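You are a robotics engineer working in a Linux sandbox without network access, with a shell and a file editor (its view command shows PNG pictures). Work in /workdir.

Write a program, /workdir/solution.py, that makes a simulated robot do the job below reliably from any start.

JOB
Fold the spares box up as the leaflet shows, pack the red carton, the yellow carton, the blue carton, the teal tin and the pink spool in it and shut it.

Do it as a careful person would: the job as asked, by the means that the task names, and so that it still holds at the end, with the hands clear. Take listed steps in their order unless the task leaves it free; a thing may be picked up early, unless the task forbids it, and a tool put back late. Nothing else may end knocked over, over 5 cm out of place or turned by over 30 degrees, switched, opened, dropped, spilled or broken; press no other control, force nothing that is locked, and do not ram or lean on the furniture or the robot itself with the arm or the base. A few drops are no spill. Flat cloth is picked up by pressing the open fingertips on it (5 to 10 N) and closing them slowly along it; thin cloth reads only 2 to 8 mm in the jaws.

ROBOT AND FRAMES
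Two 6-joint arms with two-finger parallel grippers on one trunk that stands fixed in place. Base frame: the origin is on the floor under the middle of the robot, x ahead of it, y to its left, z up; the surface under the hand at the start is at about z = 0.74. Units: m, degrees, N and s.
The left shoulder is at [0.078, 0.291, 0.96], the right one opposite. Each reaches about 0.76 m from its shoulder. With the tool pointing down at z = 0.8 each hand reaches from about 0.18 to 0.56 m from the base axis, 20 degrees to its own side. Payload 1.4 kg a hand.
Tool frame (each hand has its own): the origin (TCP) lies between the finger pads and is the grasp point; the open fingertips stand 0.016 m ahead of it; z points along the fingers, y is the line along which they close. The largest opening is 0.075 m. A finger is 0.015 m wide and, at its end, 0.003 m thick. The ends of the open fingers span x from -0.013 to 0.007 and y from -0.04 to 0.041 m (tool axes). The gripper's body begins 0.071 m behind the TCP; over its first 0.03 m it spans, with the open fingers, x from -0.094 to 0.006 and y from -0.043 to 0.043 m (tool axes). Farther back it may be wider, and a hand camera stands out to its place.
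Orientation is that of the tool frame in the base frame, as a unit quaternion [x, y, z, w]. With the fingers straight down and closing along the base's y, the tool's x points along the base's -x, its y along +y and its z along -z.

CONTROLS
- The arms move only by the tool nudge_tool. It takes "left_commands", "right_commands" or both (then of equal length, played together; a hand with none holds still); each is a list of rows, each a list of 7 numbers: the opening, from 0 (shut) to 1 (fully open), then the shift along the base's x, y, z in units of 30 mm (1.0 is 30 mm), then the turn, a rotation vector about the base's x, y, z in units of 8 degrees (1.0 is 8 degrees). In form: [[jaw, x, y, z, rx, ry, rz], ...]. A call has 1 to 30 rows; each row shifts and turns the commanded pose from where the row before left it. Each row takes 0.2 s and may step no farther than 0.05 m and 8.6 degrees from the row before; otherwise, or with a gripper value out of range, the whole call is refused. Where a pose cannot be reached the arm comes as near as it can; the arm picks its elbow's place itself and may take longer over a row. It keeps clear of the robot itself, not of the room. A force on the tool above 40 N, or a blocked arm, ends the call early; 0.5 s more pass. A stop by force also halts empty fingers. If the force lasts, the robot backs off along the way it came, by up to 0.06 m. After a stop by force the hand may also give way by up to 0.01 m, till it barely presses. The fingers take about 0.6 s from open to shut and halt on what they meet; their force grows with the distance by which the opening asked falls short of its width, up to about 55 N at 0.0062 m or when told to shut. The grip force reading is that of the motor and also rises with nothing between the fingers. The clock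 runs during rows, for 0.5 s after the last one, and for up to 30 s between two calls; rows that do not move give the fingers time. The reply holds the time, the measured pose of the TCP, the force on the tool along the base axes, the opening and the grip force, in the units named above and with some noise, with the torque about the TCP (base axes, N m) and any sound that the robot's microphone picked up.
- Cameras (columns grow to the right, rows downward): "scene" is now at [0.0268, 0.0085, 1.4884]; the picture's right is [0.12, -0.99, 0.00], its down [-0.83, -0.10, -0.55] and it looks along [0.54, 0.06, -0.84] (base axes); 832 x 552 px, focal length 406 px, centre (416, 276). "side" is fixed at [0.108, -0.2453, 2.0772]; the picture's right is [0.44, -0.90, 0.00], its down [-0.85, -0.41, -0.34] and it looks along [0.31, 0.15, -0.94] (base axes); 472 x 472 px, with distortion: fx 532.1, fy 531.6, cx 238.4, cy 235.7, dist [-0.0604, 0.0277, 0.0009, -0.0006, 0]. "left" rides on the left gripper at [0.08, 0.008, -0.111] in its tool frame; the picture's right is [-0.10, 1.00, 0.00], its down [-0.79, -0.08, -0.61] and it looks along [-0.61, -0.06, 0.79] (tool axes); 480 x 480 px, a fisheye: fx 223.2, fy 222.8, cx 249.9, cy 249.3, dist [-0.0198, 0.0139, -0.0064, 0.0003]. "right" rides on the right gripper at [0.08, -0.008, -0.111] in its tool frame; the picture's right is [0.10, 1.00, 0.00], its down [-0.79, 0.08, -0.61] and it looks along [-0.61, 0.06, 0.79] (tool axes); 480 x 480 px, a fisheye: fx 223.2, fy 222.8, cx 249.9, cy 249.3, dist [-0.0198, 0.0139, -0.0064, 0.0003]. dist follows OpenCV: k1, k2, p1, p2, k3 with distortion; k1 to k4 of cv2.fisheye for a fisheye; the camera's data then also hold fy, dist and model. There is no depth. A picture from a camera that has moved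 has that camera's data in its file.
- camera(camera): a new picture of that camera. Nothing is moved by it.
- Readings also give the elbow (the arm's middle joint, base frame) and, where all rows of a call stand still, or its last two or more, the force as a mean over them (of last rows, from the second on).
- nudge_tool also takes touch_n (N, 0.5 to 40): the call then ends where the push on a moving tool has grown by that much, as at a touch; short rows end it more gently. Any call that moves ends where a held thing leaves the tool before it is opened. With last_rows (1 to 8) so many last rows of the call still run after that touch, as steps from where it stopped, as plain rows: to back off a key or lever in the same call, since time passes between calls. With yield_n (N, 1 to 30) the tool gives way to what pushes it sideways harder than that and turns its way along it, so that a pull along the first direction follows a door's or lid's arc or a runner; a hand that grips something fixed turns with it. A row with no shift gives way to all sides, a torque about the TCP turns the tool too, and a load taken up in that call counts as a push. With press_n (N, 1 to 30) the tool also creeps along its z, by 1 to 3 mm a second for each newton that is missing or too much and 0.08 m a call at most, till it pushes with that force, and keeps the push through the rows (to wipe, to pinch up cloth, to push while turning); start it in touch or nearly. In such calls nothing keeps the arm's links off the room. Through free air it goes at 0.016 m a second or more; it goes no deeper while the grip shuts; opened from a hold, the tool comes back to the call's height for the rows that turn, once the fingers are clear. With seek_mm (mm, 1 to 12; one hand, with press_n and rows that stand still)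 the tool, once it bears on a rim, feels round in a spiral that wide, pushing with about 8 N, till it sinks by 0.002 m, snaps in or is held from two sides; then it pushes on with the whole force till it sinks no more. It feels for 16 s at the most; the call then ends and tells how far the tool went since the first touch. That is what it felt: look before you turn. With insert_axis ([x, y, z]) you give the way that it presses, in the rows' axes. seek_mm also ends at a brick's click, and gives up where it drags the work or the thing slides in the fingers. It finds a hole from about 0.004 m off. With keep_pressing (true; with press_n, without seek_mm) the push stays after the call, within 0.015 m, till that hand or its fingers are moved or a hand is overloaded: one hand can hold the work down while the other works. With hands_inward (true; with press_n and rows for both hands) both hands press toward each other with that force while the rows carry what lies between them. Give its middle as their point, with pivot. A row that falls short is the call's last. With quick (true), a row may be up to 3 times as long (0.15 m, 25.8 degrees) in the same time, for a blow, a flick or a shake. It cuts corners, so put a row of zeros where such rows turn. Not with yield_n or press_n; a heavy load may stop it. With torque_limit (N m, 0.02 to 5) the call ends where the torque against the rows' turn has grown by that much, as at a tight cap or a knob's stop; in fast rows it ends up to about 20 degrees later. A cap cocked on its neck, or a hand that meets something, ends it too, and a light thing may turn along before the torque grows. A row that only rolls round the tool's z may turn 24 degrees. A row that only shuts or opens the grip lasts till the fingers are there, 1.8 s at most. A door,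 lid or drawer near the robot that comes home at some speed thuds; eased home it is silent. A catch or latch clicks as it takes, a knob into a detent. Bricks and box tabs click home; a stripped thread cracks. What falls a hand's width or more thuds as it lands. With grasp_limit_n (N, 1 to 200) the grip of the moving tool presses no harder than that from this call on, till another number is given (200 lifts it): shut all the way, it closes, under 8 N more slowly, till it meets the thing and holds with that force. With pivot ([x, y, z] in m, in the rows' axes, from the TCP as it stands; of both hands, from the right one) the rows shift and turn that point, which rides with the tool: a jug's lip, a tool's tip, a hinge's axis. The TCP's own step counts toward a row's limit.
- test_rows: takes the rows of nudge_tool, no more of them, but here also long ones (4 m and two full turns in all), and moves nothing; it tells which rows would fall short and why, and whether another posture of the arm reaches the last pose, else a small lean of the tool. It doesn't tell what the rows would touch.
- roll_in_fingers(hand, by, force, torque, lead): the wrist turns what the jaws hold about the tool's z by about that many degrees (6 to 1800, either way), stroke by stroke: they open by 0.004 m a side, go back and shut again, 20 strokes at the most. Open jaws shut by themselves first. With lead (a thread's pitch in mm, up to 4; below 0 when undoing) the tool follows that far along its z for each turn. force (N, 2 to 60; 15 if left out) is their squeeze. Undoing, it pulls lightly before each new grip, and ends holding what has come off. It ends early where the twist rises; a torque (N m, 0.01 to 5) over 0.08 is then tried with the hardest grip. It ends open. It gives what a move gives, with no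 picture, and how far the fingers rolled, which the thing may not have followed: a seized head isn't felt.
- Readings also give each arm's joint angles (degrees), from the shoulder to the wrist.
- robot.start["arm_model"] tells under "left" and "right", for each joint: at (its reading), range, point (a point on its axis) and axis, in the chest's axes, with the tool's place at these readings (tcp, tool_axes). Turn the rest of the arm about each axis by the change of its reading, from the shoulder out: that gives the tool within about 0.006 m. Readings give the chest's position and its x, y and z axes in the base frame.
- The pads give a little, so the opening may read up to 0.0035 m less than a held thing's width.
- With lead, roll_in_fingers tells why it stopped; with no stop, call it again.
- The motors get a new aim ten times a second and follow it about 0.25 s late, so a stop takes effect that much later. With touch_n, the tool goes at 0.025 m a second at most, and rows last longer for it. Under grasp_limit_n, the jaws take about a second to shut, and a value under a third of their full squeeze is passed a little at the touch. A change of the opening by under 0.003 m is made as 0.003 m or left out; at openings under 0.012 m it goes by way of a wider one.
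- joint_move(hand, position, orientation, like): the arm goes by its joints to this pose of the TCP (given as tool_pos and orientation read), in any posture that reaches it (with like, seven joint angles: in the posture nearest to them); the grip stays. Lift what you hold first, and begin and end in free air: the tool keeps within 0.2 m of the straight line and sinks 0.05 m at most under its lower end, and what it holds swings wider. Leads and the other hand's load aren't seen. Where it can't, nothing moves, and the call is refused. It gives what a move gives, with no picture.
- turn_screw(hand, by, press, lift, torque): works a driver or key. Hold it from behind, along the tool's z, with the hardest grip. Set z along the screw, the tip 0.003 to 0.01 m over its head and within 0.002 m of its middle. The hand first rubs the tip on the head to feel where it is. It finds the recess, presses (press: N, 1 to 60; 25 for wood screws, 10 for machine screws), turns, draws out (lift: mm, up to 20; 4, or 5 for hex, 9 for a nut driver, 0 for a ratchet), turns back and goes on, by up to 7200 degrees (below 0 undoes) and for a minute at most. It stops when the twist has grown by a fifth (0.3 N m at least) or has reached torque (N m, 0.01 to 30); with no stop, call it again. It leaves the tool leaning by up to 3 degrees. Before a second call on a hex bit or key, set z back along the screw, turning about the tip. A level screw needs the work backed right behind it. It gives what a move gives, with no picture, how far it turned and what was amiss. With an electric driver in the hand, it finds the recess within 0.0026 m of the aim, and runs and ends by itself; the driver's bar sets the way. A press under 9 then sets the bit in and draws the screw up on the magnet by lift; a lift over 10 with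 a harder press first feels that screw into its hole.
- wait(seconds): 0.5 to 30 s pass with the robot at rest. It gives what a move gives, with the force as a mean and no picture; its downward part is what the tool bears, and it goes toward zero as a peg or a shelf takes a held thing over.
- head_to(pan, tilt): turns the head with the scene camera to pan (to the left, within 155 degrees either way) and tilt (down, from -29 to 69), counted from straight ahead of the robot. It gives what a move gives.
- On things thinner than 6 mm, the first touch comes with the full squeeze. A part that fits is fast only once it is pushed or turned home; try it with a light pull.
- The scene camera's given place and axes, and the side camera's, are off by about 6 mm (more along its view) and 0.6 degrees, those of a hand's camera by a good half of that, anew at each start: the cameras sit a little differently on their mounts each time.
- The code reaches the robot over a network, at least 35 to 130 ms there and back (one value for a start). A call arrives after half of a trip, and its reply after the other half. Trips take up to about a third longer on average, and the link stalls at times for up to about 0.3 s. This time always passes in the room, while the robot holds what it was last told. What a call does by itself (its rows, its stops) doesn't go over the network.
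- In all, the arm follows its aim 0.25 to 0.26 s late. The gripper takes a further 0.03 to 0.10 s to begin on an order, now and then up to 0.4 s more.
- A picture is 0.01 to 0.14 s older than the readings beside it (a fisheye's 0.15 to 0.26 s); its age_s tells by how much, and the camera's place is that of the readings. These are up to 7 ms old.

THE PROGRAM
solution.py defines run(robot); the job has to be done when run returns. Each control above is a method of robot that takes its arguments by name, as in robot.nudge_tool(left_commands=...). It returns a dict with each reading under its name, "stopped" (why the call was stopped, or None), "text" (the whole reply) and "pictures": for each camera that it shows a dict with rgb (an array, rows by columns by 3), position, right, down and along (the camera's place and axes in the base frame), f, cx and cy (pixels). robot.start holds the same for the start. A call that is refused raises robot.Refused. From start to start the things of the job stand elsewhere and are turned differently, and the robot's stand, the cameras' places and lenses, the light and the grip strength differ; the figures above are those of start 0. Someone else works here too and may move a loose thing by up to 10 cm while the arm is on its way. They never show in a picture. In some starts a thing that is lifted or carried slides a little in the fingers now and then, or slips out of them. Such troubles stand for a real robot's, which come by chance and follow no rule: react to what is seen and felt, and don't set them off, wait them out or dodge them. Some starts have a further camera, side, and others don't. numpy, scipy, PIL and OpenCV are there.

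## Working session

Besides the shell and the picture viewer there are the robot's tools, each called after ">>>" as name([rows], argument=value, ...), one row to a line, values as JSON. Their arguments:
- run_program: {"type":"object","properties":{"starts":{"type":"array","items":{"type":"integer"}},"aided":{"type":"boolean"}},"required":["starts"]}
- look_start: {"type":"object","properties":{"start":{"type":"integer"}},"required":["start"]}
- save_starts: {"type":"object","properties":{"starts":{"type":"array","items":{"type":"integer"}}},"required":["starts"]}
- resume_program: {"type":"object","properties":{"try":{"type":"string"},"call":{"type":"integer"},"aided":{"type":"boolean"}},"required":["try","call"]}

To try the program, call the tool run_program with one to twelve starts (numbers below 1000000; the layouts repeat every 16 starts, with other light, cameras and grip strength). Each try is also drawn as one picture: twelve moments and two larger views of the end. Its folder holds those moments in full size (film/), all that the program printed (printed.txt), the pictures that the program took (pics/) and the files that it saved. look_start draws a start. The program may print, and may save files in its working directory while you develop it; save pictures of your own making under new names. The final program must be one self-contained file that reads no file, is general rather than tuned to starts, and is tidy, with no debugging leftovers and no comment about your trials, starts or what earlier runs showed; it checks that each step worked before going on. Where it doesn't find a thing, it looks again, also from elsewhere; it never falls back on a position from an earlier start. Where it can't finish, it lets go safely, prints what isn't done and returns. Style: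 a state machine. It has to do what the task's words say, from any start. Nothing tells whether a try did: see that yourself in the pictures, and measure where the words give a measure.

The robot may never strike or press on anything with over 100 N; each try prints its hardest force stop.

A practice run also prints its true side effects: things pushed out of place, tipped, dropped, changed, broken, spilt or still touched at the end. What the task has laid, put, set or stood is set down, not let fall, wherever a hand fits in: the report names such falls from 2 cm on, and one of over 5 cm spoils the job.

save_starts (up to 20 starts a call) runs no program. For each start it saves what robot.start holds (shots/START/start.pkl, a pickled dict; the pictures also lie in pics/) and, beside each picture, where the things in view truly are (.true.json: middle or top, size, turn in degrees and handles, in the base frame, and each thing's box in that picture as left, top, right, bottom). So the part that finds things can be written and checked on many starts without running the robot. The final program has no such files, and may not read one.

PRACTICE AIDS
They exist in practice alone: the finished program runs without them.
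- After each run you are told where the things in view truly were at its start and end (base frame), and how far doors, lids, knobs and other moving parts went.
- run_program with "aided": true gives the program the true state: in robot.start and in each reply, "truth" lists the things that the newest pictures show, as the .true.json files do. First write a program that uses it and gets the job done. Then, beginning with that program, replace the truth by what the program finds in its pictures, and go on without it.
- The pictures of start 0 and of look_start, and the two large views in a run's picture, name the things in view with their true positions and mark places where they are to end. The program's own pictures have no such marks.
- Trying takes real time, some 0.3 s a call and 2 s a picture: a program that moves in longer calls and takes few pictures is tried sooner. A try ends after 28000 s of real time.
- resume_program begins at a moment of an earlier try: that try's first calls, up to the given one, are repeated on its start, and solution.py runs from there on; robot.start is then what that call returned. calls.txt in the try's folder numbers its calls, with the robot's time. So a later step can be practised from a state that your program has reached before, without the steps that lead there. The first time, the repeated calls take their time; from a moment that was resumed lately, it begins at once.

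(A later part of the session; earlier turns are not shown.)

```bash
cd /workdir && cat src/j_tray.py
```

```text
# ---------------------------------------------------------------- folding the tray

WALL, FRONT_STRIP = 49.0, 102.5
SIDE_STANDS = {"near side": (10, (50, 35)), "far side": (-20, (-50, 5))}  # where to lift along the side, and where to hold
EARS = {"far back ear": (0, 120), "near back ear": (0, 120), "far front ear": (-50, 170), "near front ear": (50, 170)}
ROLLED = {"front": 90, "top": 89, "inner": 91}


def set_after(peak):
    """The angle to which a crease springs back from a peak."""
    return 0.62 * (min(peak, 161) - 15.5)


def pincher(panel, inset, sign, lean, along, tilt, width, press=22, pull=0, squeeze=0):
    """One fingertip presses the card inside a panel's crease; the other is a width away, toward the panel's edge."""
    axes = turn(panel.axis * tilt) @ upright(wrap(bearing(-sign * panel.outward) - 90), lean * panel.axis)
    place = panel.hinge + along * panel.axis - (inset + 2.7) * panel.outward + Z * (1.5 + 6 * abs(sin(lean)))
    return Goal(place, axes, width - squeeze, jaw(sign, width + 5.4), -Z * press - panel.outward * pull)


class Lifter:
    """A sloping finger under a panel's edge; called with an angle, it gives the goal that holds the panel there."""

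    def __init__(self, name, rest, sign, along, slope, lean):
        panel = PANELS[name]
        self.out, self.rest, self.sign, self.slope = panel.outward, rest, sign, slope
        self.crease = panel.hinge + np.abs(panel.axis) * along
        self.axes = turn(-panel.axis * slope) @ upright(wrap(bearing(sign * self.out) - 90), lean * panel.axis)

    def ray(self, angle):
        return self.out * cos(angle) + Z * sin(angle)

    def underside(self, angle, radius):
        return self.crease + radius * self.ray(angle) - CARD / 2 * self.ray(angle + 90)

    @property
    def start(self):
        return self(self.rest).slack(9 * self.out)


class SideLifter(Lifter):
    LEVER = 0.72 * WALL

    def __call__(self, angle):
        place, edge = self.underside(angle, self.LEVER), self.underside(angle, WALL)
        if angle < 90 - self.slope:
            height = min(self.LEVER, WALL * sin(angle) - min(WALL * sin(self.rest) - 1, 10))
            place = edge - self.ray(90 - self.slope) * (edge[2] - height) / cos(self.slope)
        wedge = -self.out * np.interp(self.rest, (25, 60), (9, 5.5)) + Z * np.interp(angle - self.rest, (0, 10, 38), (0, 4, 1))
        push = self.ray(angle + 90) * np.interp(angle, (135, 145, 165), (7, 14, 25))
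        return Goal(place, self.axes, 45, jaw(self.sign, 45), wedge + (push - wedge) * np.interp(angle, (55, 90), (0, 1)))


class FrontLifter(Lifter):
    def __call__(self, angle):
        overlap = np.interp(angle, (50, 80), (min(10, FRONT_STRIP * sin(self.rest)), 14))
        place = self.underside(angle, FRONT_STRIP) - overlap * self.ray(max(angle, 90 - self.slope))
        wedge = -self.out * np.interp(angle, (15, 45, 80), (6, 3, 0))
        push = self.ray(angle + 90) * np.interp(angle - self.rest, (0, 15), (0, 2.4))
        return Goal(place, self.axes, 30, jaw(self.sign, 30), wedge + push)


def ear_grip(name, side, ear, flip, pitch, opening=0):
    """A grip from above on the faces of an ear, at some angles of the ear and its side."""
    panel = PANELS[name]
    out = PANELS[panel.parent].outward
    grip = face_grip(panel.hinge, turn(Z * pitch) @ -out, flip, opening)
    lever, depth = (45, 17) if grip.axes[:, 0] @ panel.outward > 0 else (34, 24)
    return grip.but(out * (149.5 - depth) + panel.outward * lever).moved(panel_frames({panel.parent: side, name: ear})[name])


def rolling_goals(angles, sign, along, slope, lean):
    """A finger pushes the front wall upright, tips the inner wall over and goes down inside, the other one outside."""
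    axes, begun = turn(-X * slope) @ upright(90 - 90 * sign, -lean * X), angles["top"] + angles["inner"]

    def pushing(front, curl):
        top = min(90, angles["top"] + 0.6 * (curl - begun))
        inner = panel_frames({"front": front, "top": top, "inner": curl - top})["inner"]
        place = apply(inner, (along, 175.5, 0)) if front + curl >= 90 else apply(inner, (along, 194, 0)) - 18.5 * Z
        width = 44 if curl < 90 or front < 85 else min(44, 95 - place[1])
        force = inner[:3, 2] * np.interp(curl - begun, (0, 10, 25), (0, 4, 10))
        force[1] = -3 if curl > 90 else min(force[1], -3 * (curl > begun))
        return Goal(place, axes, width, jaw(-sign, width + np.interp(curl, (80, 100), (5.4, 0))), force)
    over = [pushing(angles["front"], begun)] + [pushing(front, begun + 10) for front in np.linspace(angles["front"], 88, 7)[3:]]
    over += [pushing(90, max(curl, begun + 10)) for curl in (40, 55, 70, 85, 100)]
    down = [Goal((along, 93 - width, height), axes, width, jaw(-sign, width), (0, -3, -press))
            for height, width, press in ((30, 37, 6), (14, 34, 6), (12, 22, 4), (11, 12, 3), (10, 10, 2))]
    return over, down


class Tray(Hands):
    """The leaflet's folds up to the locked front wall."""

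    def pinch(self, name, length, inset, tilt):
        """Bends a flat panel up a little by a grip between its edge and the card behind its crease.

        Returns how far the hand had tilted when it last had the edge.
        """
        panel, arm, rest = PANELS[name], self.arms["right"], max(0, self.angles[name])
        span = inset + length * cos(rest) + 1.5 * sin(rest)
        level = -atan(CARD, span) - 0.7 if rest < 12 else 0

        def make(*values):
            goals = [pincher(panel, inset, *values, level, OPEN), pincher(panel, inset, *values, tilt, 35)]
            return {"right": goals, "on table": [goals[0].place + span * panel.outward]}
        values = self.arrange(make, [(0, 9), (0, 10)], SIGNS, [name])

        def at(*state, **more):
            return pincher(panel, inset, *values, *state, **more)
        start = at(level, span + 12).slack(-5 * panel.outward)
        ready = start.but(Z * (9 + length * sin(rest)))
        self.travel("right", start)
        self.go("right", ready, speed=70, rest=2)
        self.confirm("right")
        shift = self.settle("right", ready) * (1, 1, 0) - 1.5 * Z
        self.go("right", start.but(shift), at(level, span).slack(shift), at(level, span), speed=30)
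        self.go("right", at(level, span, pull=2, squeeze=8), rest=6, grasp_limit_n=12)
        held = 0
        for angle in [*range(4, tilt - 3, 7), tilt]:
            self.go("right", at(angle, arm.width - 1, pull=3, squeeze=7), grasp_limit_n=13 + angle / 70)
            if arm.grip < 2.5:
                break
            held = angle
        self.go("right", at(0.6 * angle, OPEN, press=16), speed=50, rest=1, grasp_limit_n=FULL_GRIP)
        self.go("right", at(0.4 * angle, OPEN).slack(), at(0, OPEN).slack(Z * 70), speed=70, rest=1)
        return held

    def heave(self, hand, lifter, holder, peak):
        """Pushes a panel over to a peak angle and lets it spring back, while the other hand holds the card down."""
        start = lifter.start
        self.hold_down(other(hand), holder)
        self.travel(hand, start)
        self.go(hand, start.but(Z * 15), speed=60, rest=2)
        self.confirm(hand)
        self.go(hand, start.but(Z * 15), start.but(Z * 6))
        level = Z * (self.feel_table(hand, start.but(-Z * start.place[2])) if start.place[2] < 5 else 0)

        def at(angle, effort=1.0):
            goal = lifter(angle)
            return goal.but(level * np.interp(angle, (60, 120), (1, 0.5)), force=effort * goal.force)
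        self.go(hand, start.but(level), at(lifter.rest, 0), at(lifter.rest), rest=1)
        self.go(hand, *map(at, np.arange(peak, lifter.rest + 4, -8)[::-1]), speed=35, rest=2)
        self.go(hand, *map(at, np.linspace(peak, set_after(peak) - 15, 6), (0.8, 0.6, 0.4, 0.2, 0, 0)), speed=60)

    def start_side(self, name):
        self.expect({name: 9})
        held = self.pinch(name, WALL, 8, 25)
        self.review("right")
        return held > 15 or self.angles[name] > 5

    def sweep_side(self, name):
        rest, (along, hold), peak = max(self.angles[name], 5), SIDE_STANDS[name], 166

        def both(sign, aside, slope, lean, u, v, *posture):
            lifter = SideLifter(name, rest, sign, along + aside, slope, lean)
            return lifter, presser(hold[0] + u, hold[1] + aside + v, *posture, 4 * lifter.out - 22 * Z)

        def make(*values):
            lifter, holder = both(*values)
            return {"right": [lifter.start, lifter(rest), lifter(90), lifter(peak), lifter(80).slack(Z * 45)], "left": [holder],
                    "on table": [lifter.start.place]}
        values = self.arrange(make, [(0, 25), (12, 6), (0, 15), (0, 25), (0, 25), (-50, 40), (15, 20)], SIGNS, [name])
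        self.expect({name: 91, **dict.fromkeys(family([name]) - {name}, -41)},
                    *({name: angle, **dict.fromkeys(family([name]) - {name}, 0)} for angle in (30, 50, 70)))
        self.heave("right", *both(*values), peak)
        self.review("right")

    def fold_ear(self, name):
        side, rest, (u, v) = PANELS[name].parent, self.angles[name], EARS[name]

        def grips(flip, pitch, angles, opening=0):
            return [ear_grip(name, np.interp(angle - rest, (0, 40), (self.angles[side], 89)), angle, flip, pitch, opening)
                    for angle in angles]

        def make(flip, peak, pitch, *hold):
            goals = grips(flip, pitch, np.linspace(rest, peak, 5), 20)
            return {"right": goals + [goal.but(Z * 36) for goal in goals[:3:2]], "left": [presser(*hold, -16 * Z)],
                    "toll": 4 * (peak < 100)}
        peaks = [peak for peak in (163, 70) if peak > rest + 60]
        flip, peak, pitch, *hold = self.arrange(
            make, [(0, 12), (u, 25), (v, 12), (-45, 40), (15, 20)], product((1, -1), peaks), [side])
        self.hold_down("left", presser(*hold, -16 * Z))
        start, end = grips(flip, pitch, (rest, set_after(peak - 5)), 36)
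        self.fly("right", start.back(38))
        self.confirm("right")
        self.expect({name: set_after(peak - 8), side: self.angles[side]})
        self.go("right", start.back(38), start, speed=70)
        self.close_on_card("right", start)
        self.go("right", *grips(flip, pitch, np.linspace(rest, peak, 12)), speed=90, rest=2)
        self.go("right", *grips(flip, pitch, np.linspace(peak, set_after(peak - 5), 6)), speed=90)
        self.leave_card("right")
        self.review("right")

    def front_slope(self):
        """The angle at which the end of the front wall's strip stands from its foot."""
        _, out, up = apply(panel_frames(self.angles)["inner"], (0, 194, 1.5)) - PANELS["front"].hinge
        return atan(up, out)

    def start_front(self):
        self.expect({"inner": 12})
        held = self.pinch("inner", 46.5, 5, 40)
        self.review("right")
        return held > 20 or self.angles["inner"] > 7

    def lift_front(self):
        rest, peak = max(self.front_slope(), 4), 95

        def both(sign, along, slope, lean, *hold):
            return FrontLifter("front", rest, sign, along, slope, lean), presser(*hold, 4 * Y - 22 * Z)

        def make(*values):
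            lifter, holder = both(*values)
            return {"left": [lifter.start, lifter(rest), lifter(50), lifter(peak)], "right": [holder]}
        values = self.arrange(make, [(0, 12), (18, 6), (0, 8), (0, 25), (-30, 25), (45, 40), (20, 20)], SIGNS, ["front"])
        self.expect({"front": set_after(peak - 2), "inner": self.angles["inner"]})
        self.heave("left", *both(*values), peak)
        self.go("left", self.here("left").but(Y * 15), speed=60)
        self.review("left")

    def roll_over(self):
        def both(sign, along, slope, lean, *hold):
            return *rolling_goals(self.angles, sign, along, slope, lean), presser(*hold, 4 * Y - 22 * Z)

        def make(*values):
            over, down, holder = both(*values)
            return {"left": [over[0].but((0, 12, 45)), *over[::3], *down[1::3]], "right": [holder]}
        over, down, holder = both(*self.arrange(
            make, [(0, 12), (0, 4), (0, 15), (0, 25), (-50, 25), (45, 40), (20, 20)], SIGNS, ["front"]))
        self.hold_down("right", holder)
        self.travel("left", over[0].slack(Y * 12))
        self.confirm("left")
        self.expect({"front": 90, "top": 78, "inner": 100}, ROLLED, *(
            {"front": 48, "top": top, "inner": inner} for top, inner in ((20, 30), (45, 50), (10, 55), (50, 20))))
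        self.go("left", over[0].slack(Y * 12), *over[:5], speed=50)
        self.go("left", *over[5:], speed=30)
        self.go("left", *down[:2], speed=35, rest=1)
        self.go("left", *down[2:4], speed=25, rest=1)
        self.go("left", down[4].but(opening=0, force=-2 * Z), rest=5)
        self.leave_wall("left")
        self.review("left")

    def seat_tabs(self):
        """Squeezes the foot of the inner wall home, so that its tabs stand over their slots."""
        def grip(yaw, lean, slope, v, z, opening, press=0):
            return Goal((0, v, z), turn(X * slope) @ upright(yaw, -lean * X), opening, force=-Z * press)

        def make(hand, *posture):
            return {hand: [grip(*posture, 0, 78, 12, 60), grip(*posture, 7, 91, 8, 0, 25)]}
        hand, *posture = self.arrange(make, [(8, 8)], product(HANDS, (0, 180)), ["front", "near front ear", "far front ear"])
        self.travel(hand, grip(*posture, 0, 78, 60, 60))
        self.confirm(hand)
        self.expect(ROLLED)
        self.go(hand, grip(*posture, 0, 78, 60, 60), grip(*posture, 3, 78, 12, 60), speed=50, rest=1)
        self.go(hand, grip(*posture, 7, 90, 12, 12), grip(*posture, 7, 91, 12, 0, 8), speed=30, rest=5)
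        self.go(hand, grip(*posture, 7, 91, 12, 0, 24), speed=30, rest=2)
        for squeeze in (20, 13, 8):
            self.go(hand, grip(*posture, 7, 91, 8, 0, 24), rest=4, grasp_limit_n=squeeze)
        self.go(hand, grip(*posture, 3, 91, 8, 30), rest=2, grasp_limit_n=FULL_GRIP)
        self.review(hand)

    def press_tabs(self):
        def tip(yaw, lean):
            return Goal((0, 87, 53), upright(yaw, -lean * X))
        hand, *posture = self.arrange(lambda hand, *posture: {hand: [tip(*posture).but(force=-20 * Z)]},
                                      [(8, 8)], product(HANDS, (90, -90)), ["front"])
        self.travel(hand, tip(*posture).but(opening=30))
        self.confirm(hand)
        goal = tip(*posture).but(self.settle(hand, tip(*posture).but(Z * 12)))
        for press in (10, 20):
            if self.rig.clicks < 2:
                self.go(hand, goal.but(force=-Z * (press - 10)), goal.but(force=-Z * press), rest=2)
        self.expect(ROLLED, {"top": 75, "inner": 103})
        self.go(hand, goal, goal.but(Z * 30, opening=60), speed=70)
        self.review(hand)
```

```bash
cd /workdir && cat src/k_lid.py src/l_pack.py src/m_machine.py
```

```text
# ---------------------------------------------------------------- the lid

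LID = 172.0
WINGS = ("far wing", "near wing")


def lid_pusher(axes, slope, elevation, length, overlap):
    """Sloping fingers under the end of the lid, which stands at some elevation."""
    frame = panel_frames({"back": min(elevation, 90), "lid": max(elevation - 90, 0)})["lid"]
    end, edge = apply(frame, PANELS["lid"].hinge * Y - length * Y), TIP + 5.5 * X
    if elevation < 90 - slope:
        push = 1.1 / sin(elevation + slope) * vec(0, cos(slope), sin(slope))
        return Goal(end + overlap * vec(0, sin(slope), -cos(slope)), axes, 40, edge, push)
    return Goal(end + overlap * frame[:3, 1], axes, 40, edge, 260 / (length - overlap) * frame[:3, 2])


def lid_closer(lean, slope, elevation, lever, opening=0):
    """One finger on the lid's outside, a lever from its crease; opened, the other one comes down behind the back wall."""
    axes, anchor = upright(0, (-lean, -slope)), jaw(1, opening + 5.4 * (elevation < 140))
    if elevation <= 55:
        return lid_pusher(axes, slope - 9, elevation, LID, 22).but(anchor=anchor, opening=opening)
    frame = panel_frames({"back": min(elevation - 15, 90), "lid": max(elevation - 90, 15)})["lid"]
    place = apply(frame, PANELS["lid"].hinge * Y - lever * Y)
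    return Goal(place, axes, opening, anchor, 200 / lever * (frame[:3, 2] + 0.2 * frame[:3, 1]))


def lid_holder(lean, slope, lid, press=3.5):
    return lid_closer(lean, slope, 90 + lid, 48 / sin(lid), 56).but(force=(0, 2.5, -press))


def tucker(lean, slope, lid, flap):
    """One finger on the end of the nearly shut lid and the other one on its flap."""
    axes, width = upright(0, (-lean, slope)), 28
    v, z = -91.5 + LID * sin(lid), 52.6 + LID * cos(lid)
    lower = v + 1.5 + 20 * cos(flap + lid - 90)
    place = (0, lower, z - (v - lower + width * axes[1, 1]) * cos(lid) / sin(lid) + width * axes[2, 1])
    return Goal(place, axes, width, jaw(1, width), (0, (75 - flap) / 15, -1.5))


def stages(stops, step):
    """Crease angles on the way through some stops, no more than a step apart."""
    way = stops[:1]
    for stop in stops[1:]:
        start, end = way[-1], {**way[-1], **stop}
        count = int(max(abs(end[name] - start[name]) for name in start) / step) + 1
        way += [{name: start[name] + (end[name] - start[name]) * k / count for name in start} for k in range(1, count + 1)]
    return way


class Lid(Tray):
    """Raises the lid, folds its wings and its flap, and shuts it."""

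    def raise_lid(self):
        """One hand tips the tray until the other can get under the lid's end and push it up."""
        def both(flip, along, holder_lean, slope, lean):
            axes = upright(-90, (-lean, -slope))
            return (self.wall_grip("near side", flip, along, holder_lean),
                    [lid_pusher(axes, slope, elevation, 211.5, 25) for elevation in range(16, 113, 8)])

        def make(*values):
            grip, pushes = both(*values)
            return {"left": [grip], "right": [pushes[0].slack(-Y * 40), *pushes[::3]]}
        grip, pushes = both(*self.arrange(make, [(55, 8), (0, 40), (35, 6), (0, 10)], SIGNS, ["back"]))
        self.take_wall("left", grip)
        grip = self.here("left")
        self.fly("right", pushes[0].slack(-Y * 40))
        self.expect({"back": 30, "lid": 12})
        self.go("left", grip.moved(about((0, 93, 0), -X * 10)), rest=2)
        self.go("right", pushes[0].slack(), speed=60)
        self.rig.move({"left": [grip.but(force=-5 * Z).moved(self.box)], "right": [pushes[1].moved(self.box)]}, 60)
        self.go("right", *pushes[2:], speed=90, rest=2)
        self.go("right", *(push.slack() for push in pushes[:1:-2]), pushes[2].slack(-Y * 45), speed=120)
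        self.leave_wall("left")
        self.review("right")

    def bend(self, name, grip, values, flips, stops):
        """Takes a part of the lid by its faces and leads it through stops, while the other hand holds the tray.

        grip(angles, flip, *values) gives the goal at some crease angles.
        """
        def make(wall, holder_flip, flip, along, lean, *values):
            goals = [grip(angles, flip, *values).but(opening=20) for angles in stages([self.angles, *stops], 45)]
            return {"left": [self.wall_grip(wall, holder_flip, along, lean)], "right": goals + [goals[0].back(38), goals[-1].back(36)]}
        wall, holder_flip, flip, along, lean, *values = self.arrange(
            make, [(20, 25), (8, 20), *values], product(("near side", "front"), (1, -1), flips), ["back"])
        self.take_wall("left", self.wall_grip(wall, holder_flip, along, lean))
        self.go("left", self.here("left").but(force=-3 * Z))
        self.fly("right", grip(self.angles, flip, *values).but(opening=44).back(38))
        self.confirm("right", "back", "lid")
        start = grip(self.angles, flip, *values).but(opening=44)
        self.go("right", start.back(38), start, speed=70)
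        self.close_on_card("right", start)
        way = stages([self.angles, *stops[:-1]], 14)
        self.go("right", *(grip(angles, flip, *values) for angles in way), speed=80, rest=2)
        self.go("right", *(grip(angles, flip, *values) for angles in stages([way[-1], stops[-1]], 14)), speed=80)
        self.leave_card("right")
        self.leave_wall("left")
        self.review("right")

    def fold_wing(self, name):
        out = PANELS[name].outward

        def grip(angles, flip, skew, rise):
            goal = face_grip((0, -270, CARD / 2), Y * cos(skew) - out * sin(skew), flip)
            back = angles["back"] + rise * np.interp(angles[name], (100, 150), (0, 1))
            return goal.but(out * 126).moved(panel_frames({**angles, "back": back})[name])
        self.expect({name: 88, "back": self.angles["back"], "lid": self.angles["lid"]})
        self.bend(name, grip, [(25, 8), (10, 20)], [out[0]], [{name: 168}, {name: 98}])

    def fold_flap(self, peak):
        def grip(angles, flip, skew):
            return face_grip((0, -334, CARD / 2), Y * cos(skew) + X * sin(skew), flip).moved(panel_frames(angles)["flap"])
        stops = [dict(zip(("back", "lid", "flap"), stop)) for stop in ((16, 15, 100), (10, 12, peak), (20, 15, 86))]
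        self.expect({"flap": 73, "back": self.angles["back"] - 3, "lid": self.angles["lid"]})
        self.bend("flap", grip, [(15, 25)], (1, -1), stops)

    def shut_lid(self):
        """One hand swings the lid down till the wings are in and backs the box; the other tucks the flap in."""
        def make(lean, slope, holder_lean, *tuck):
            grip, waiting = self.wall_grip("front", -1, 0, holder_lean).but(Z * 8), tucker(*tuck, 74, 55).slack((0, 50, 10))
            return {"left": [grip, grip, waiting, tucker(*tuck, 74, 55).but(Z * 35), tucker(*tuck, 82, 110)],
                    "right": [lid_closer(lean, slope, 35, 150).but(-Y * 40), lid_closer(lean, slope, 105, 125),
                              lid_closer(lean, slope, 130, 85, 70), lid_holder(lean, slope, 63), lid_holder(lean, slope, 91, 7)]}
        values = self.arrange(make, [(5, 6), (32, 4), (20, 10), (15, 6), (35, 4)], moving=["back"])
        (grip, _, waiting, *_), closer, tuck = make(*values)["left"], values[:2], values[3:]
        self.take_wall("left", grip) if self.elevation() < 100 else self.travel("left", waiting)
        self.expect({"back": 87, "lid": 90, "flap": 88}, {"back": 68, "lid": 57, "flap": 60}, {"back": 50, "lid": 40, "flap": 74})
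        self.swing_lid(closer, waiting)
        self.tuck_flap(closer, tuck)
        self.review("left")

    def elevation(self):
        return self.angles["back"] + self.angles["lid"]

    def swing_lid(self, closer, waiting):
        stops = [(45, 150, 0), (55, 150, 0), (65, 150, 0), (78, 150, 0), (90, 150, 0), (105, 125, 0),
                 (120, 105, 40), (130, 85, 70), (142, 65, OPEN), (157, 52, OPEN)]
        first = [np.interp(self.elevation() - 4, np.array(stops)[:, 0], column) for column in np.array(stops).T[1:]]
        start = lid_closer(*closer, min(self.elevation() - 4, 150), *first)
        way = {elevation: lid_closer(*closer, elevation, *more) for elevation, *more in stops if elevation > self.elevation() - 4}
        self.fly("right", start.slack(-Y * 40 + Z * 30 * (self.elevation() > 100)))
        self.go("right", start.slack())
        if self.elevation() < 100:
            self.go("right", *(way.pop(elevation) for elevation in list(way) if elevation <= 105), speed=80, rest=1)
            self.leave_wall("left")
            self.go("left", waiting, speed=80)
        for goal in way.values():
            self.go("right", goal, speed=60, rest=1)
        self.go("right", lid_holder(*closer, 63), rest=1)
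        self.look([self.view("left")], [{"back": 90, "lid": lid} for lid in (70, 55, 40)])
        if self.angles["lid"] < 58:
            raise Trouble("the wings don't go into the box")

    def tuck_flap(self, closer, tuck):
        start = tucker(*tuck, 74, 55).slack()
        self.go("left", start.but(Z * 35), speed=80)
        shift = self.settle("left", start.but(Z * 25))
        self.go("left", start.but(shift), speed=50, rest=1)
        self.go("left", tucker(*tuck, 74, 116).but(shift), speed=30, rest=1)
        self.go("left", tucker(*tuck, 78, 113).but(shift), tucker(*tuck, 82, 110).but(shift), speed=30, rest=1)
        self.go("right", lid_holder(*closer, 84), speed=30, rest=1)
        self.go("left", tucker(*tuck, 82, 90).slack((0, 25, 35)))
        self.go("right", lid_holder(*closer, 91, 7), speed=20, rest=2)
        self.go("left", self.here("left").but((0, 70, 40), opening=OPEN), speed=80)
        self.go("right", lid_holder(*closer, 91).slack(), lid_holder(*closer, 91).slack(Z * 70, opening=62))
        self.angles.update(self.guesses[0])


# ---------------------------------------------------------------- packing

CARRY_HEIGHT, GENTLE_GRIP = 72.0, 10


class Packer(Lid):
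    """Puts the spares into the tray with the left hand."""

    def __init__(self, robot):
        super().__init__(robot)
        self.picked_at = None

    def is_inside(self, name):
        seen = self.spares[name]
        u, v, z = apply(inverse(self.box) @ seen.frame, SPARES[name].corners(seen.size)).T
        return np.abs(u).max() < 93 and -84 < v.min() and v.max() < 75 and z.max() < 45

    def search_spare(self, name):
        """Looks for a spare with the hand's camera from several places."""
        for u, v in ((0, 60), (0, 250), (120, 180), (-120, 180)):
            def make(yaw, lean, *place):
                return {"left": [Goal(place, stance(yaw, lean), OPEN)]}
            goal, = make(*self.choose(make, [(-45, 40), (20, 15), (u, 30), (v, 30), (130, 10)]).values)["left"]
            self.travel("left", goal)
            seen = find_spare(name, *self.view("left"), apply(self.box, (u, v, 0)), 220)
            if seen:
                self.spares[name] = seen
                break
        self.park("left")
        if name not in self.spares:
            raise Trouble(f"the {name} is nowhere to be seen")

    def spare_goals(self, name, quarter, lean, play, swing, put_swing):
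        """Where the hand takes a spare, where it passes with it, and where it sets it down; and the width held."""
        seen, spare = self.spares[name], SPARES[name]
        local = inverse(self.box) @ seen.frame
        reach = bearing(local[:3, 3] - apply(inverse(self.box), self.arms["left"].base))
        lengthwise = quarter % 180 > 0
        width, put_yaw = seen.size[1 - lengthwise], 90 * lengthwise - 90 + put_swing * spare.round
        yaw = reach + (swing if spare.round else wrap(bearing(local[:3, 0]) + quarter - reach))
        on_floor = within(PANELS["floor"].corners, local[:2, 3])
        pick = Goal(local[:3, 3] + Z * (4 + CARD * on_floor), stance(yaw, lean), min(width + play, OPEN))
        put = Goal(spare.slot + (0, -3 * lengthwise, 3.5), stance(put_yaw, lean), width + 8)
        between = Goal((pick.place + put.place) / 2, stance((yaw + put_yaw) / 2, lean), width)
        return [pick, *(goal.but(Z * (CARRY_HEIGHT - goal.place[2])) for goal in (pick, between, put)), put], width

    def pack_spare(self, name):
        def make(quarter, *values):
            return {"left": self.spare_goals(name, quarter, *values)[0], "toll": 3 * (quarter % 180 > 0)}
        quarters = [(0,)] if SPARES[name].round else [(0,), (90,), (180,), (270,)]
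        values = self.arrange(make, [(15, 14), (20, 5), (0, 50), (20, 40)], quarters, [name])
        (pick, *_), _ = self.spare_goals(name, *values)
        self.travel("left", pick)
        self.confirm("left")
        self.go("left", pick.but(Z * (self.spares[name].size[2] + 14)), speed=70, rest=2)
        self.close_look(name)
        (pick, *way, put), width = self.spare_goals(name, *values)
        pick = pick.but(self.settle("left", pick.but(Z * (self.spares[name].size[2] + 4))))
        self.go("left", pick, speed=50, rest=1)
        self.go("left", pick.but(opening=0), rest=4, grasp_limit_n=GENTLE_GRIP)
        self.check_hold(name, width)
        self.picked_at, self.rig.carrying = pick.moved(self.box), True
        self.go("left", *(goal.but(opening=0) for goal in way), speed=90)
        shift = self.settle("left", way[-1].but(opening=0))
        self.check_hold(name, width)
        self.go("left", put.but(shift, opening=0), speed=50, rest=1)
        self.check_hold(name, width)
        self.rig.carrying = False
        self.go("left", put.but(shift), rest=2)
        self.go("left", way[-1].but(shift), speed=80)
        self.packed.append(name)
        self.review("left")

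    def close_look(self, name):
        before = self.spares[name]
        seen = find_spare(name, *self.view("left"), before.frame[:3, 3], 110)
        if seen is None:
            raise Trouble(f"the {name} is no longer there")
        motion = inverse(before.frame) @ seen.frame
        yaw = wrap(bearing(motion[:3, 0]), 180) * (not SPARES[name].round)
        if np.linalg.norm(motion[:3, 3]) > 15 or abs(yaw) > 15:
            raise Trouble(f"the {name} has been moved")
        self.spares[name] = Sighting(slid(before.frame, *motion[:2, 3], yaw), before.size)

    def check_hold(self, name, width):
        if abs(self.arms["left"].width + 1.5 - width) > 6:
            raise Trouble(f"the {name} isn't in the hand")

    def put_back(self):
        """Sets a spare that is still in the hand down where it was taken."""
        self.rig.carrying = False
        if self.arms["left"].width > 12:
            here, pick = self.here("left"), self.picked_at.moved(inverse(self.box))
            way = [goal.but(Z * (CARRY_HEIGHT - goal.place[2])) for goal in (here, pick)] + [pick]
            self.go("left", *(goal.but(opening=0) for goal in way), speed=60, rest=1)
            self.go("left", pick, rest=2)


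# ---------------------------------------------------------------- the state machine

class State(Enum):
    """The states, the job's own in their order, each with its purpose and how many turns it may take."""
    SURVEY = "finding the flat box", 4
    CALIBRATE = "calibrating the arms", 7
    SIDES = "raising the sides", 12
    EARS = "folding the ears in", 18
    FRONT_WALL = "raising the front wall", 8
    ROLL_OVER = "rolling the inner wall over", 6
    TABS = "locking the tabs", 7
    LID = "raising the lid", 5
    WINGS = "folding the wings", 12
    FLAP = "folding the flap", 8
    PACK = "packing the spares", 24
    SHUT = "shutting the lid", 7
    RECOVER = "getting the hands clear", 40
    DONE = "done", 0
    GIVEN_UP = "given up", 0

    def __init__(self, purpose, turns):
        self.purpose, self.turns = purpose, turns


class Job(Packer):
    """Each state checks whether its part is done and then hands on; else it makes one attempt and comes round again."""

    def __init__(self, robot):
        super().__init__(robot)
        self.stage, self.calibrated, self.attempts = State.SURVEY, set(), Counter()

    def run(self):
        handlers = {
            State.SURVEY: self.survey, State.CALIBRATE: self.calibrate_arms, State.SIDES: self.sides, State.EARS: self.ears,
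            State.FRONT_WALL: self.front_wall, State.ROLL_OVER: self.inner_wall, State.TABS: self.tabs, State.LID: self.lid,
            State.WINGS: self.wings, State.FLAP: self.flap, State.PACK: self.pack, State.SHUT: self.shut, State.RECOVER: self.recover}
        state, turns = self.stage, Counter()
        while state in handlers:
            turns[state] += 1
            if state is not State.RECOVER:
                self.stage = state
            try:
                state = handlers[state]() if turns[state] <= state.turns else State.GIVEN_UP
            except Trouble as trouble:
                print(f"Trouble while {state.purpose}: {trouble}")
                state = State.RECOVER
        if state is State.DONE:
            print("The box is folded, packed and shut.")
        else:
            self.give_up()

    def survey(self):
        self.rig.move({hand: [goal] for hand, goal in PARKED.items()}, 150, free=True)
        self.find_flat_box()
        self.find_spares()
        return State.CALIBRATE

    def calibrate_arms(self):
        hand = next((hand for hand in HANDS if hand not in self.calibrated), None)
        if hand is None:
            return State.SIDES
        self.attempts[hand] += 1
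        before, agreed = self.box, self.calibrate(hand, self.attempts[hand])
        self.look()
        if agreed and self.moved_by(before) < 5:
            self.calibrated.add(hand)
        else:
            self.arms[hand].errors *= 0
        return State.CALIBRATE

    def sides(self):
        order = ("near side", "far side") if self.box[0, 3] > 405 else ("far side", "near side")
        name = next((name for name in order if self.angles[name] < 85), None)
        if name is None:
            return State.EARS
        if self.angles[name] > 15 or self.start_side(name):
            self.sweep_side(name)
        return State.SIDES

    def ears(self):
        name = next((name for name in EARS if self.angles[name] < 81), None)
        if name is None:
            return State.FRONT_WALL
        self.fold_ear(name)
        return State.EARS

    def front_wall(self):
        if self.angles["front"] > 35:
            return State.ROLL_OVER
        if self.front_slope() > 10 or self.start_front():
            self.lift_front()
        return State.FRONT_WALL

    def inner_wall(self):
        if self.is_rolled():
            return State.TABS
        self.roll_over()
        return State.ROLL_OVER

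    def is_rolled(self):
        return self.angles["front"] > 78 and self.angles["top"] + self.angles["inner"] > 150

    def tabs(self):
        if not self.is_rolled():
            return State.ROLL_OVER
        if self.rig.clicks >= 2:
            self.angles.update(ROLLED)
            return State.LID
        self.seat_tabs()
        if self.rig.clicks < 2:
            self.press_tabs()
        return State.TABS

    def lid(self):
        if self.elevation() > 30:
            return State.WINGS
        self.raise_lid()
        return State.LID

    def wings(self):
        name = next((name for name in WINGS if self.angles[name] < 89 - 4 * self.attempts[name]), None)
        if name is None:
            return State.FLAP
        self.fold_wing(name)
        self.attempts[name] = min(self.attempts[name] + 1, 3)
        return State.WINGS

    def flap(self):
        if self.angles["flap"] > 65:
            return State.PACK
        self.fold_flap(141 + 5 * min(self.attempts["flap"], 3))
        self.attempts["flap"] += self.angles["flap"] > 50
        return State.FLAP

    def pack(self):
        self.find_spares()
        for name in SPARES:
            if name not in self.spares:
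                self.search_spare(name)
            if name in self.packed and not self.is_inside(name):
                self.packed.remove(name)
            if name not in self.packed:
                self.pack_spare(name)
                return State.PACK
        return State.SHUT

    def shut(self):
        if self.angles["back"] > 83 and self.elevation() > 173:
            return State.DONE
        self.shut_lid()
        return State.SHUT

    def recover(self):
        if self.box is not None:
            self.let_go()
            self.review(slack=12)
        return self.stage

    def let_go(self):
        if self.rig.carrying:
            self.put_back()
        for hand in HANDS[::-1]:
            if not self.is_parked(hand):
                self.withdraw(hand)
                self.park(hand)

    def give_up(self):
        try:
            self.recover()
        except Trouble as trouble:
            print(f"Trouble while {State.RECOVER.purpose}: {trouble}")
        states = list(State)
        print("Not done:", ", ".join(state.purpose for state in states[states.index(self.stage):states.index(State.RECOVER)]))


def run(robot):
    Job(robot).run()
```

```bash
cd /workdir && cat mk.py dev/harness.py dev/off.py dev/fake.py dev/worst.py lg
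```

```text
#!/usr/bin/env python3
# mk.py final | mk.py [stop=HANDLER] [RUNPREFIX CALL]  -> solution.py
import sys,glob,base64,zlib
a=sys.argv[1:]
s=''.join(open(f).read() for f in sorted(glob.glob('/workdir/src/*.py')))
if a!=['final']:
    stop=a.pop(0)[5:] if a and a[0].startswith('stop=') else None
    r=base64.b64encode(zlib.compress(open(glob.glob(f'/workdir/runs/{int(a[0]):03d}*/ck_{a[1]}.pkl' if a[0].isdigit() else f'/workdir/runs/{a[0]}/ck_{a[1]}.pkl')[0],'rb').read())).decode() if a else None
    s+=open('/workdir/dev/harness.py').read()+f'\nSTOP={stop!r}\nRESUME={r!r}\n'
open('/workdir/solution.py','w').write(s); compile(s,'s','exec')

# ================= development harness
import pickle, base64, zlib, traceback, sys, time
np.set_printoptions(precision=1,suppress=True,linewidth=200)
LOG=open('log.txt','w')
def log(*a): print(*a,file=LOG,flush=True)
TN={'right side':'near side','left side':'far side','right front ear':'near front ear','left front ear':'far front ear','right back ear':'near back ear','left back ear':'far back ear','front wall':'front','wall top':'top','inner wall':'inner','back wall':'back','lid':'lid','right lid wing':'near wing','left lid wing':'far wing','lid flap':'flap'}
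AB={'near side':'Sn','far side':'Sf','near front ear':'FEn','far front ear':'FEf','near back ear':'BEn','far back ear':'BEf','front':'FW','top':'WT','inner':'IW','back':'BW','lid':'L','near wing':'Wn','far wing':'Wf','flap':'Fl'}
class DEV:
    n=0; T={}; cur={}; job=None; t=0; looks=[]; npic=0; said={}; calls=[]
class Halt(BaseException): pass
def I(v): return '['+' '.join(x if isinstance(x,str) else '%d'%round(x) for x in v)+']'
def tangles(T=None): return {TN[k[11:]]:t['now'] for k,t in (DEV.T if T is None else T).items() if 'now' in t}
def tbox():
    b=DEV.T['spares box']; return pose(turn(Z*(b['yaw']+180)),1000*np.array(b['centre'])-Z*1.5)
def truth(all=False):
    if 'spares box' not in DEV.T: return ''
    d={AB[n]:'%.0f'%a for n,a in tangles().items()}; b=DEV.T['spares box']
    d['box']=I([*tbox()[:2,3],wrap(b['yaw']+180)])+(' tilt%d'%b['tilt'] if b['tilt'] else '')
    s=' '.join(f'{k}={v}' for k,v in d.items() if v not in('0','-0') and (all or DEV.said.get(k)!=v)); DEV.said=d; return s
def infer(c):
    b=c.get('spares box') or DEV.T.get('spares box'); p='spares box '
    if not b or b['tilt']>1: return
    B=inverse(pose(turn(Z*(b['yaw']+180)),1000*np.array(b['centre'])))
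    obs=[(apply(B,1000*np.array(c[p+n][k]))[1:],L) for n,k,L in (('lid flap','pivot',172),('lid','centre',86),('left lid wing','centre',89),('right lid wing','centre',89)) if p+n in c and ('wing' not in n or abs(c[p+n]['now'])<2)]
    if not obs or (p+'lid' in c and p+'back wall' in c): return
    def f(x): return np.r_[np.concatenate([o-vec(-91.5-49.5*cos(x[0])-L*cos(x.sum()),49.5*sin(x[0])+L*sin(x.sum())) for o,L in obs]),[10*(v-c[p+n]['now']) for v,n in zip(x,('back wall','lid')) if p+n in c]]
    for v,n in zip(least_squares(f,[50,40]).x,('back wall','lid')):
        if obs[0][0][1]>30: c.setdefault(p+n,dict(now=v,guess=True))
def patch(cls):
    def deco(f):
        old=getattr(cls,f.__name__); setattr(cls,f.__name__,lambda self,*a,**k:f(self,lambda *b,**c:old(self,*b,**c),*a,**k))
    return deco
@patch(Rig)
def call(self,old,control,**kw):
    DEV.n+=1; r=old(control,**kw); DEV.t=r.get('time_s',DEV.t)
    if 'truth' in r: DEV.cur={t['name']:t for t in r['truth']}; infer(DEV.cur); DEV.T.update(DEV.cur)
    if control=='camera': DEV.npic+=1
    else:
        ex=[l[:170] for l in r['text'].split('\n') if l and not l.startswith(('time_s','left_','right_','chest','head','left joints','right joints','stops so'))]
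        if ex: log('!',DEV.n,ex)
        DEV.calls.append((DEV.n,control,kw,{k:v for k,v in r.items() if k not in('pictures','truth')}))
    return r
@patch(Rig)
def picture(self,old,camera):
    p=old(camera); p.index=DEV.npic-1; return p
@patch(Hands)
def go(self,old,hand,*goals,**k):
    f=sys._getframe(2)
    try: old(hand,*goals,**k)
    finally:
        a=self.arms[hand]; log('   ',DEV.n,f'{f.f_code.co_name}+{f.f_lineno-f.f_code.co_firstlineno}',hand[0].upper()+I(goals[-1].place),'off'+I(self.off(hand,goals[-1])),'F'+I(a.force@self.box[:3,:3]),'w%.1f g%.0f'%(a.width,a.grip),truth())
@patch(Watch)
def fit(self,old,views,*a,**k):
    DEV.fit=old(views,*a,**k); DEV.fits+=1
    if DEV.fits==1: DEV.views=[(p.index,c) for p,c in views]
    return DEV.fit
@patch(Watch)
def look(self,old,hand_views=(),guesses=({},),slack=5):
    before,ang,t=self.box,dict(self.angles),time.process_time(); DEV.fits=0; DEV.fit=None
    try: old(hand_views,guesses,slack)
    finally:
        if DEV.fit:
            ta=tangles(); d=inverse(before)@self.box; e=''
            if DEV.T: e=inverse(tbox())@self.box; e='err'+I([*(self.box-tbox())[:2,3],bearing(e[:3,0])])
            DEV.looks.append(dict(n=DEV.n,views=DEV.views,box=before,angles=ang,guesses=list(guesses),slack=slack,T=dict(DEV.T),cur=tangles(DEV.cur),after=self.box))
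            log('#' if len(guesses)>1 else '   ',DEV.n,'look',len(DEV.looks)-1,DEV.fit.matched,'%.2f'%DEV.fit.share,'d'+I([*d[:2,3],bearing(d[:3,0])]),e,' '.join('%s %.0f(%.0f)'%(AB[n],self.angles[n],ta.get(n,np.nan)) for n in guesses[0]),'%.0fs'%(time.process_time()-t))
@patch(Planner)
def hand_faults(self,old,*a):
    DEV.faults=old(*a); return DEV.faults
_Plan=Plan
class Plan(_Plan):
    def __init__(self,*a):
        super().__init__(*a); self.faults={''.join(map(str,k))[:1]+str(k[1]) if isinstance(k,tuple) else k:round(float(v.max())) for k,v in DEV.faults.items() if v.max()>1.5}
@patch(Planner)
def choose(self,old,make,*a,**k):
    t=time.process_time(); p=old(make,*a,**k); free=len(a)>3
    line=' '.join(map(str,(make.__qualname__.split('.')[-3 if '.' in make.__qualname__ else 0],*(a[2][:1] if len(a)>2 else ()),'%.1f/%.0f'%(p.cost,p.fault),I(p.values),'at',I([*p.box[:2,3],bearing(p.box[:3,0])]),p.faults or '')))
    if not free: DEV.plan=line
    log('    plan','free'*free,line,'%.0fs'%(time.process_time()-t)); return p
@patch(Hands)
def arrange(self,old,*a,**k):
    n=DEV.n
    try: return old(*a,**k)
    finally: log('=',DEV.plan,'moved'*(DEV.n>n))
@patch(Hands)
def calibrate(self,old,hand,seed):
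    ok=old(hand,seed); log('#',DEV.n,'cal',hand,ok,DEV.cal,self.arms[hand].errors); return ok
@patch(Arm)
def calibrate(self,old,views,marks):
    r=old(views,marks); DEV.cal=len(views),round(r,2); return r
_find_spare=find_spare
def find_spare(name,picture,*a):
    s=_find_spare(name,picture,*a); j=DEV.job; t=DEV.T.get(name); e=''
    if s and t:
        l=inverse(j.box)@s.frame; e='err'+I([*(l[:3,3]-apply(inverse(tbox()),1000*np.array(t['centre'])))[:2],0 if SPARES[name].round else wrap(bearing(l[:3,0])-t['yaw']+bearing(tbox()[:3,0]),180)])
    log('    spare',picture.index,'hand'*picture.fisheye,name,s and (I(apply(inverse(j.box),s.frame[:3,3])[:2])+' %.2f h%d'%(s.match,s.size[2])),e); return s
def plain(o):
    if isinstance(o,State): return ('#state',o.name)
    if isinstance(o,(Goal,Arm,Table,Sighting)): return ('#obj',type(o).__name__,plain(vars(o)))
    if type(o) is dict: return {k:plain(v) for k,v in o.items()}
    if isinstance(o,np.ndarray) and o.size>9999: return ('#big',np.int16(o[::2,::2]*8))
    return o
def unplain(o):
    if isinstance(o,tuple) and o and isinstance(o[0],str):
        if o[0]=='#state': return State[o[1]]
        if o[0]=='#big': return ndimage.map_coordinates(o[1]/8,np.indices(Table.SIZE)/2,order=1,mode='nearest')
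        if o[0]=='#obj': x=object.__new__(globals()[o[1]]); vars(x).update(unplain(o[2])); return x
    if type(o) is dict: return {k:unplain(v) for k,v in o.items()}
    return o
def checkpoint(j):
    pickle.dump(dict(n=DEV.n,T=DEV.T,job=plain({k:v for k,v in vars(j).items() if k!='rig'}),rig={k:v for k,v in vars(j.rig).items() if k not in('robot','arms')}),open(f'ck_{DEV.n}.pkl','wb'))
def restore(s,robot):
    j=object.__new__(Job); vars(j).update(unplain(s['job'])); j.rig=object.__new__(Rig); vars(j.rig).update(s['rig'],robot=robot,arms=j.arms); DEV.n=s['n']; DEV.T=s['T']; DEV.job=j; return j
def wrap_state(name):
    old=getattr(Job,name)
    def new(self):
        if name!='recover' and DEV.n!=getattr(DEV,'ck',-1): checkpoint(self); DEV.ck=DEV.n
        log('@',DEV.n,name,'t=%.0f'%DEV.t)
        if name==STOP: raise Halt
        try: return old(self)
        except Trouble as e:
            log('# TROUBLE',e,'<'.join(f.name for f in traceback.extract_tb(e.__traceback__)[:1:-1] if f.name!='<lambda>')); raise
    setattr(Job,name,new)
for name in 'survey calibrate_arms sides ears front_wall inner_wall tabs lid wings flap pack shut recover'.split(): wrap_state(name)
def run(robot):
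    j=DEV.job=restore(pickle.loads(zlib.decompress(base64.b64decode(RESUME))),robot) if RESUME else Job(robot)
    try: j.run()
    except Halt: pass
    except Exception as e: log('# CRASH',' < '.join(f'{f.name}:{f.lineno}' for f in traceback.extract_tb(e.__traceback__)[:0:-1]),repr(e))
    log('# END',DEV.n,'t=%.0f'%DEV.t,'cpu %.0f'%time.process_time(),j.stage.name,truth(True))
    pickle.dump(DEV.looks,open('looks.pkl','wb')); pickle.dump(DEV.calls,open('calls.pkl','wb'))
# offline: load src + harness
import os,glob,pickle,time,json
os.environ['OMP_NUM_THREADS']=os.environ['OPENBLAS_NUM_THREADS']='1'
os.makedirs('/tmp/off',exist_ok=True); os.chdir('/tmp/off')
for f in sorted(glob.glob('/workdir/src/*.py'))+['/workdir/dev/harness.py']: exec(compile(open(f).read(),f,'exec'))
STOP=None
def log(*a): print(*a)
def rundir(run,s='*'): return glob.glob(f'/workdir/runs/{run:03d}_start{s}')[0]
def load(d,n): return restore(pickle.load(open(f'{d}/ck_{n}.pkl','rb')),None)
def pic(d,i):
    fs=sorted((f for f in glob.glob(d+'/pics/*.png') if not os.path.basename(f).startswith('000')),key=lambda f:int(os.path.basename(f).split('_')[0]))
    p=Picture({**json.load(open(fs[i][:-3]+'json')),'rgb':cv2.imread(fs[i])[...,::-1]}); p.index=i; return p
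def grid(ims,n):
    ims=[cv2.resize(i,ims[0].shape[1::-1]) for i in ims]; ims+=[ims[0]*0]*(-len(ims)%n)
    cv2.imwrite('/tmp/a.png',np.vstack([np.hstack(ims[i:i+n]) for i in range(0,len(ims),n)]))
def overlay(p,cam,angles,S=1.6,color=(0,255,0)):
    """cam: pose in box frame"""
    im=cv2.resize(p.rgb,None,fx=S,fy=S,interpolation=cv2.INTER_CUBIC); im=(255*(im/255.)**0.8).astype(np.uint8); v=inverse(cam)
    if angles is not None:
        fr=panel_frames(angles); eye=cam[:3,3]
        pts=np.vstack([apply(fr[n],np.linspace(a,b,int(np.linalg.norm(a-b)/8)+2)) for n,P in PANELS.items() for a,b in zip(P.outline,np.roll(P.outline,-1,0))])
        pts=pts[Solid(angles).cast(eye,unit(pts-eye))[0]>np.linalg.norm(pts-eye,axis=1)-9]
        for q in ((p.pixels(apply(v,pts))+.5)*S-.5): cv2.circle(im,tuple((q*16).astype(int).tolist()),12,color,-1,cv2.LINE_AA,4)
    if p.fisheye: return np.ascontiguousarray(im[::-1,::-1,::-1][int(110*S):])
    c=(p.pixels(apply(v,vec(0,-60,40)))*S).astype(int); im=np.pad(im,((900,900),(900,900),(0,0))); h,w=int(135*S),int(175*S)
    return cv2.resize(np.ascontiguousarray(im[c[1]+900-h:c[1]+900+h,c[0]+900-w:c[0]+900+w,::-1]),(int(480*S),int(480*S)-int(110*S)))
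# kinematic dry run of the planning: fake.py LAYOUT...
exec(open('/workdir/dev/off.py').read())
class Fake:
    class Refused(Exception): pass
    def __init__(s,n):
        s.start=pickle.load(open(f'/workdir/shots/{n}/start.pkl','rb')); s.T=pickle.load(open(f'/workdir/shots/{n}/T.pkl','rb'))
        s.r={k:v for k,v in s.start.items() if k!='pictures'}; s.r.update(text='',stopped=None); s.r.pop('truth',0)
    def nudge_tool(s,**k):
        for h in HANDS:
            for row in k.get(h+'_commands',[]):
                s.r[h+'_tool_pos']=np.array(s.r[h+'_tool_pos'])+.03*np.array(row[1:4])
                s.r[h+'_orientation']=(Rotation.from_rotvec(8*np.array(row[4:]),degrees=True)*Rotation.from_quat(s.r[h+'_orientation'])).as_quat()
                s.r[h+'_grip_width']=row[0]*.075+.007*(11<k.get('grasp_limit_n',0)<15); s.r[h+'_grip_force']=10; s.r['time_s']+=.2
        s.r['time_s']+=.7; return dict(s.r)
def fr(t): return pose(turn(Z*(t['yaw']+180)),(*1000*np.array(t['centre'][:2]),TABLE_Z))
def ffb(j):
    T=j.rig.robot.T; j.box=fr(T['spares box']); t=j.table=object.__new__(Table); t.edge=j.box[0,3]-220
    t.distance=j.box[0,3]+200-(100+4.*np.indices(Table.SIZE)[0]); y=-800+4.*np.indices(Table.SIZE)[1]; e=excess(abs(y-j.box[1,3])-210)
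    t.distance=np.where(e>0,np.hypot(excess(t.distance),e),t.distance)
    j.spares={n:Sighting(fr(T[n]),s.size) for n,s in SPARES.items()}
Job.find_flat_box=ffb
def fsp(j):
    for n in j.packed: j.spares[n]=Sighting(slid(j.box,*SPARES[n].slot[:2],90),SPARES[n].size)
Job.find_spares=fsp; Job.view=Job.close_look=Job.check_hold=lambda *a:None
Job.look=lambda j,v=(),g=({},),s=0:j.angles.update(g[0])
def fcal(j,h,s): j.arms[h].errors=RND.normal(0,.6,18)*Arm.ERROR_SPREAD; return True
Job.calibrate=fcal
_pt=Job.press_tabs
def pt(j): _pt(j); j.rig.clicks=2
Job.press_tabs=pt
def checkpoint(j): pass
def rec(j): raise Halt
Job.recover=rec
@patch(Planner)
def route(self,old,hand,goal):
    t=time.process_time(); r=old(hand,goal); t=time.process_time()-t
    if t>1: log('  slow route %.1f'%t,sys._getframe(3).f_code.co_name,sys._getframe(4).f_code.co_name)
    return r
for n in map(int,sys.argv[1:]):
    RND=np.random.default_rng(n); LOG=open(f'/tmp/off/fake{n}.txt','w'); DEV.n=0; t0=time.process_time()
    def log(*a): print(*a,file=LOG,flush=True)
    j=DEV.job=Job(Fake(n))
    try: j.run()
    except Halt: pass
    print(n,I(fr(j.rig.robot.T['spares box'])[:2,3]),j.stage.name,'calls',DEV.n,'t=%.0f cpu %.0f'%(DEV.t,time.process_time()-t0),flush=True)
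import sys,re
for f in sys.argv[2:]:
    for l in open(f):
        if l.startswith('=') and float(re.search(r'([\d.]+)/',l)[1])>float(sys.argv[1]): print(re.findall(r'\d+',f)[-1],l[2:150].rstrip().replace("'",''))
#!/bin/bash
n=$(ls /workdir/runs | tail -1 | cut -c1-3); for d in /workdir/runs/${1:-$n}*; do echo "== $(basename $d)"; cat $d/log.txt; done
```

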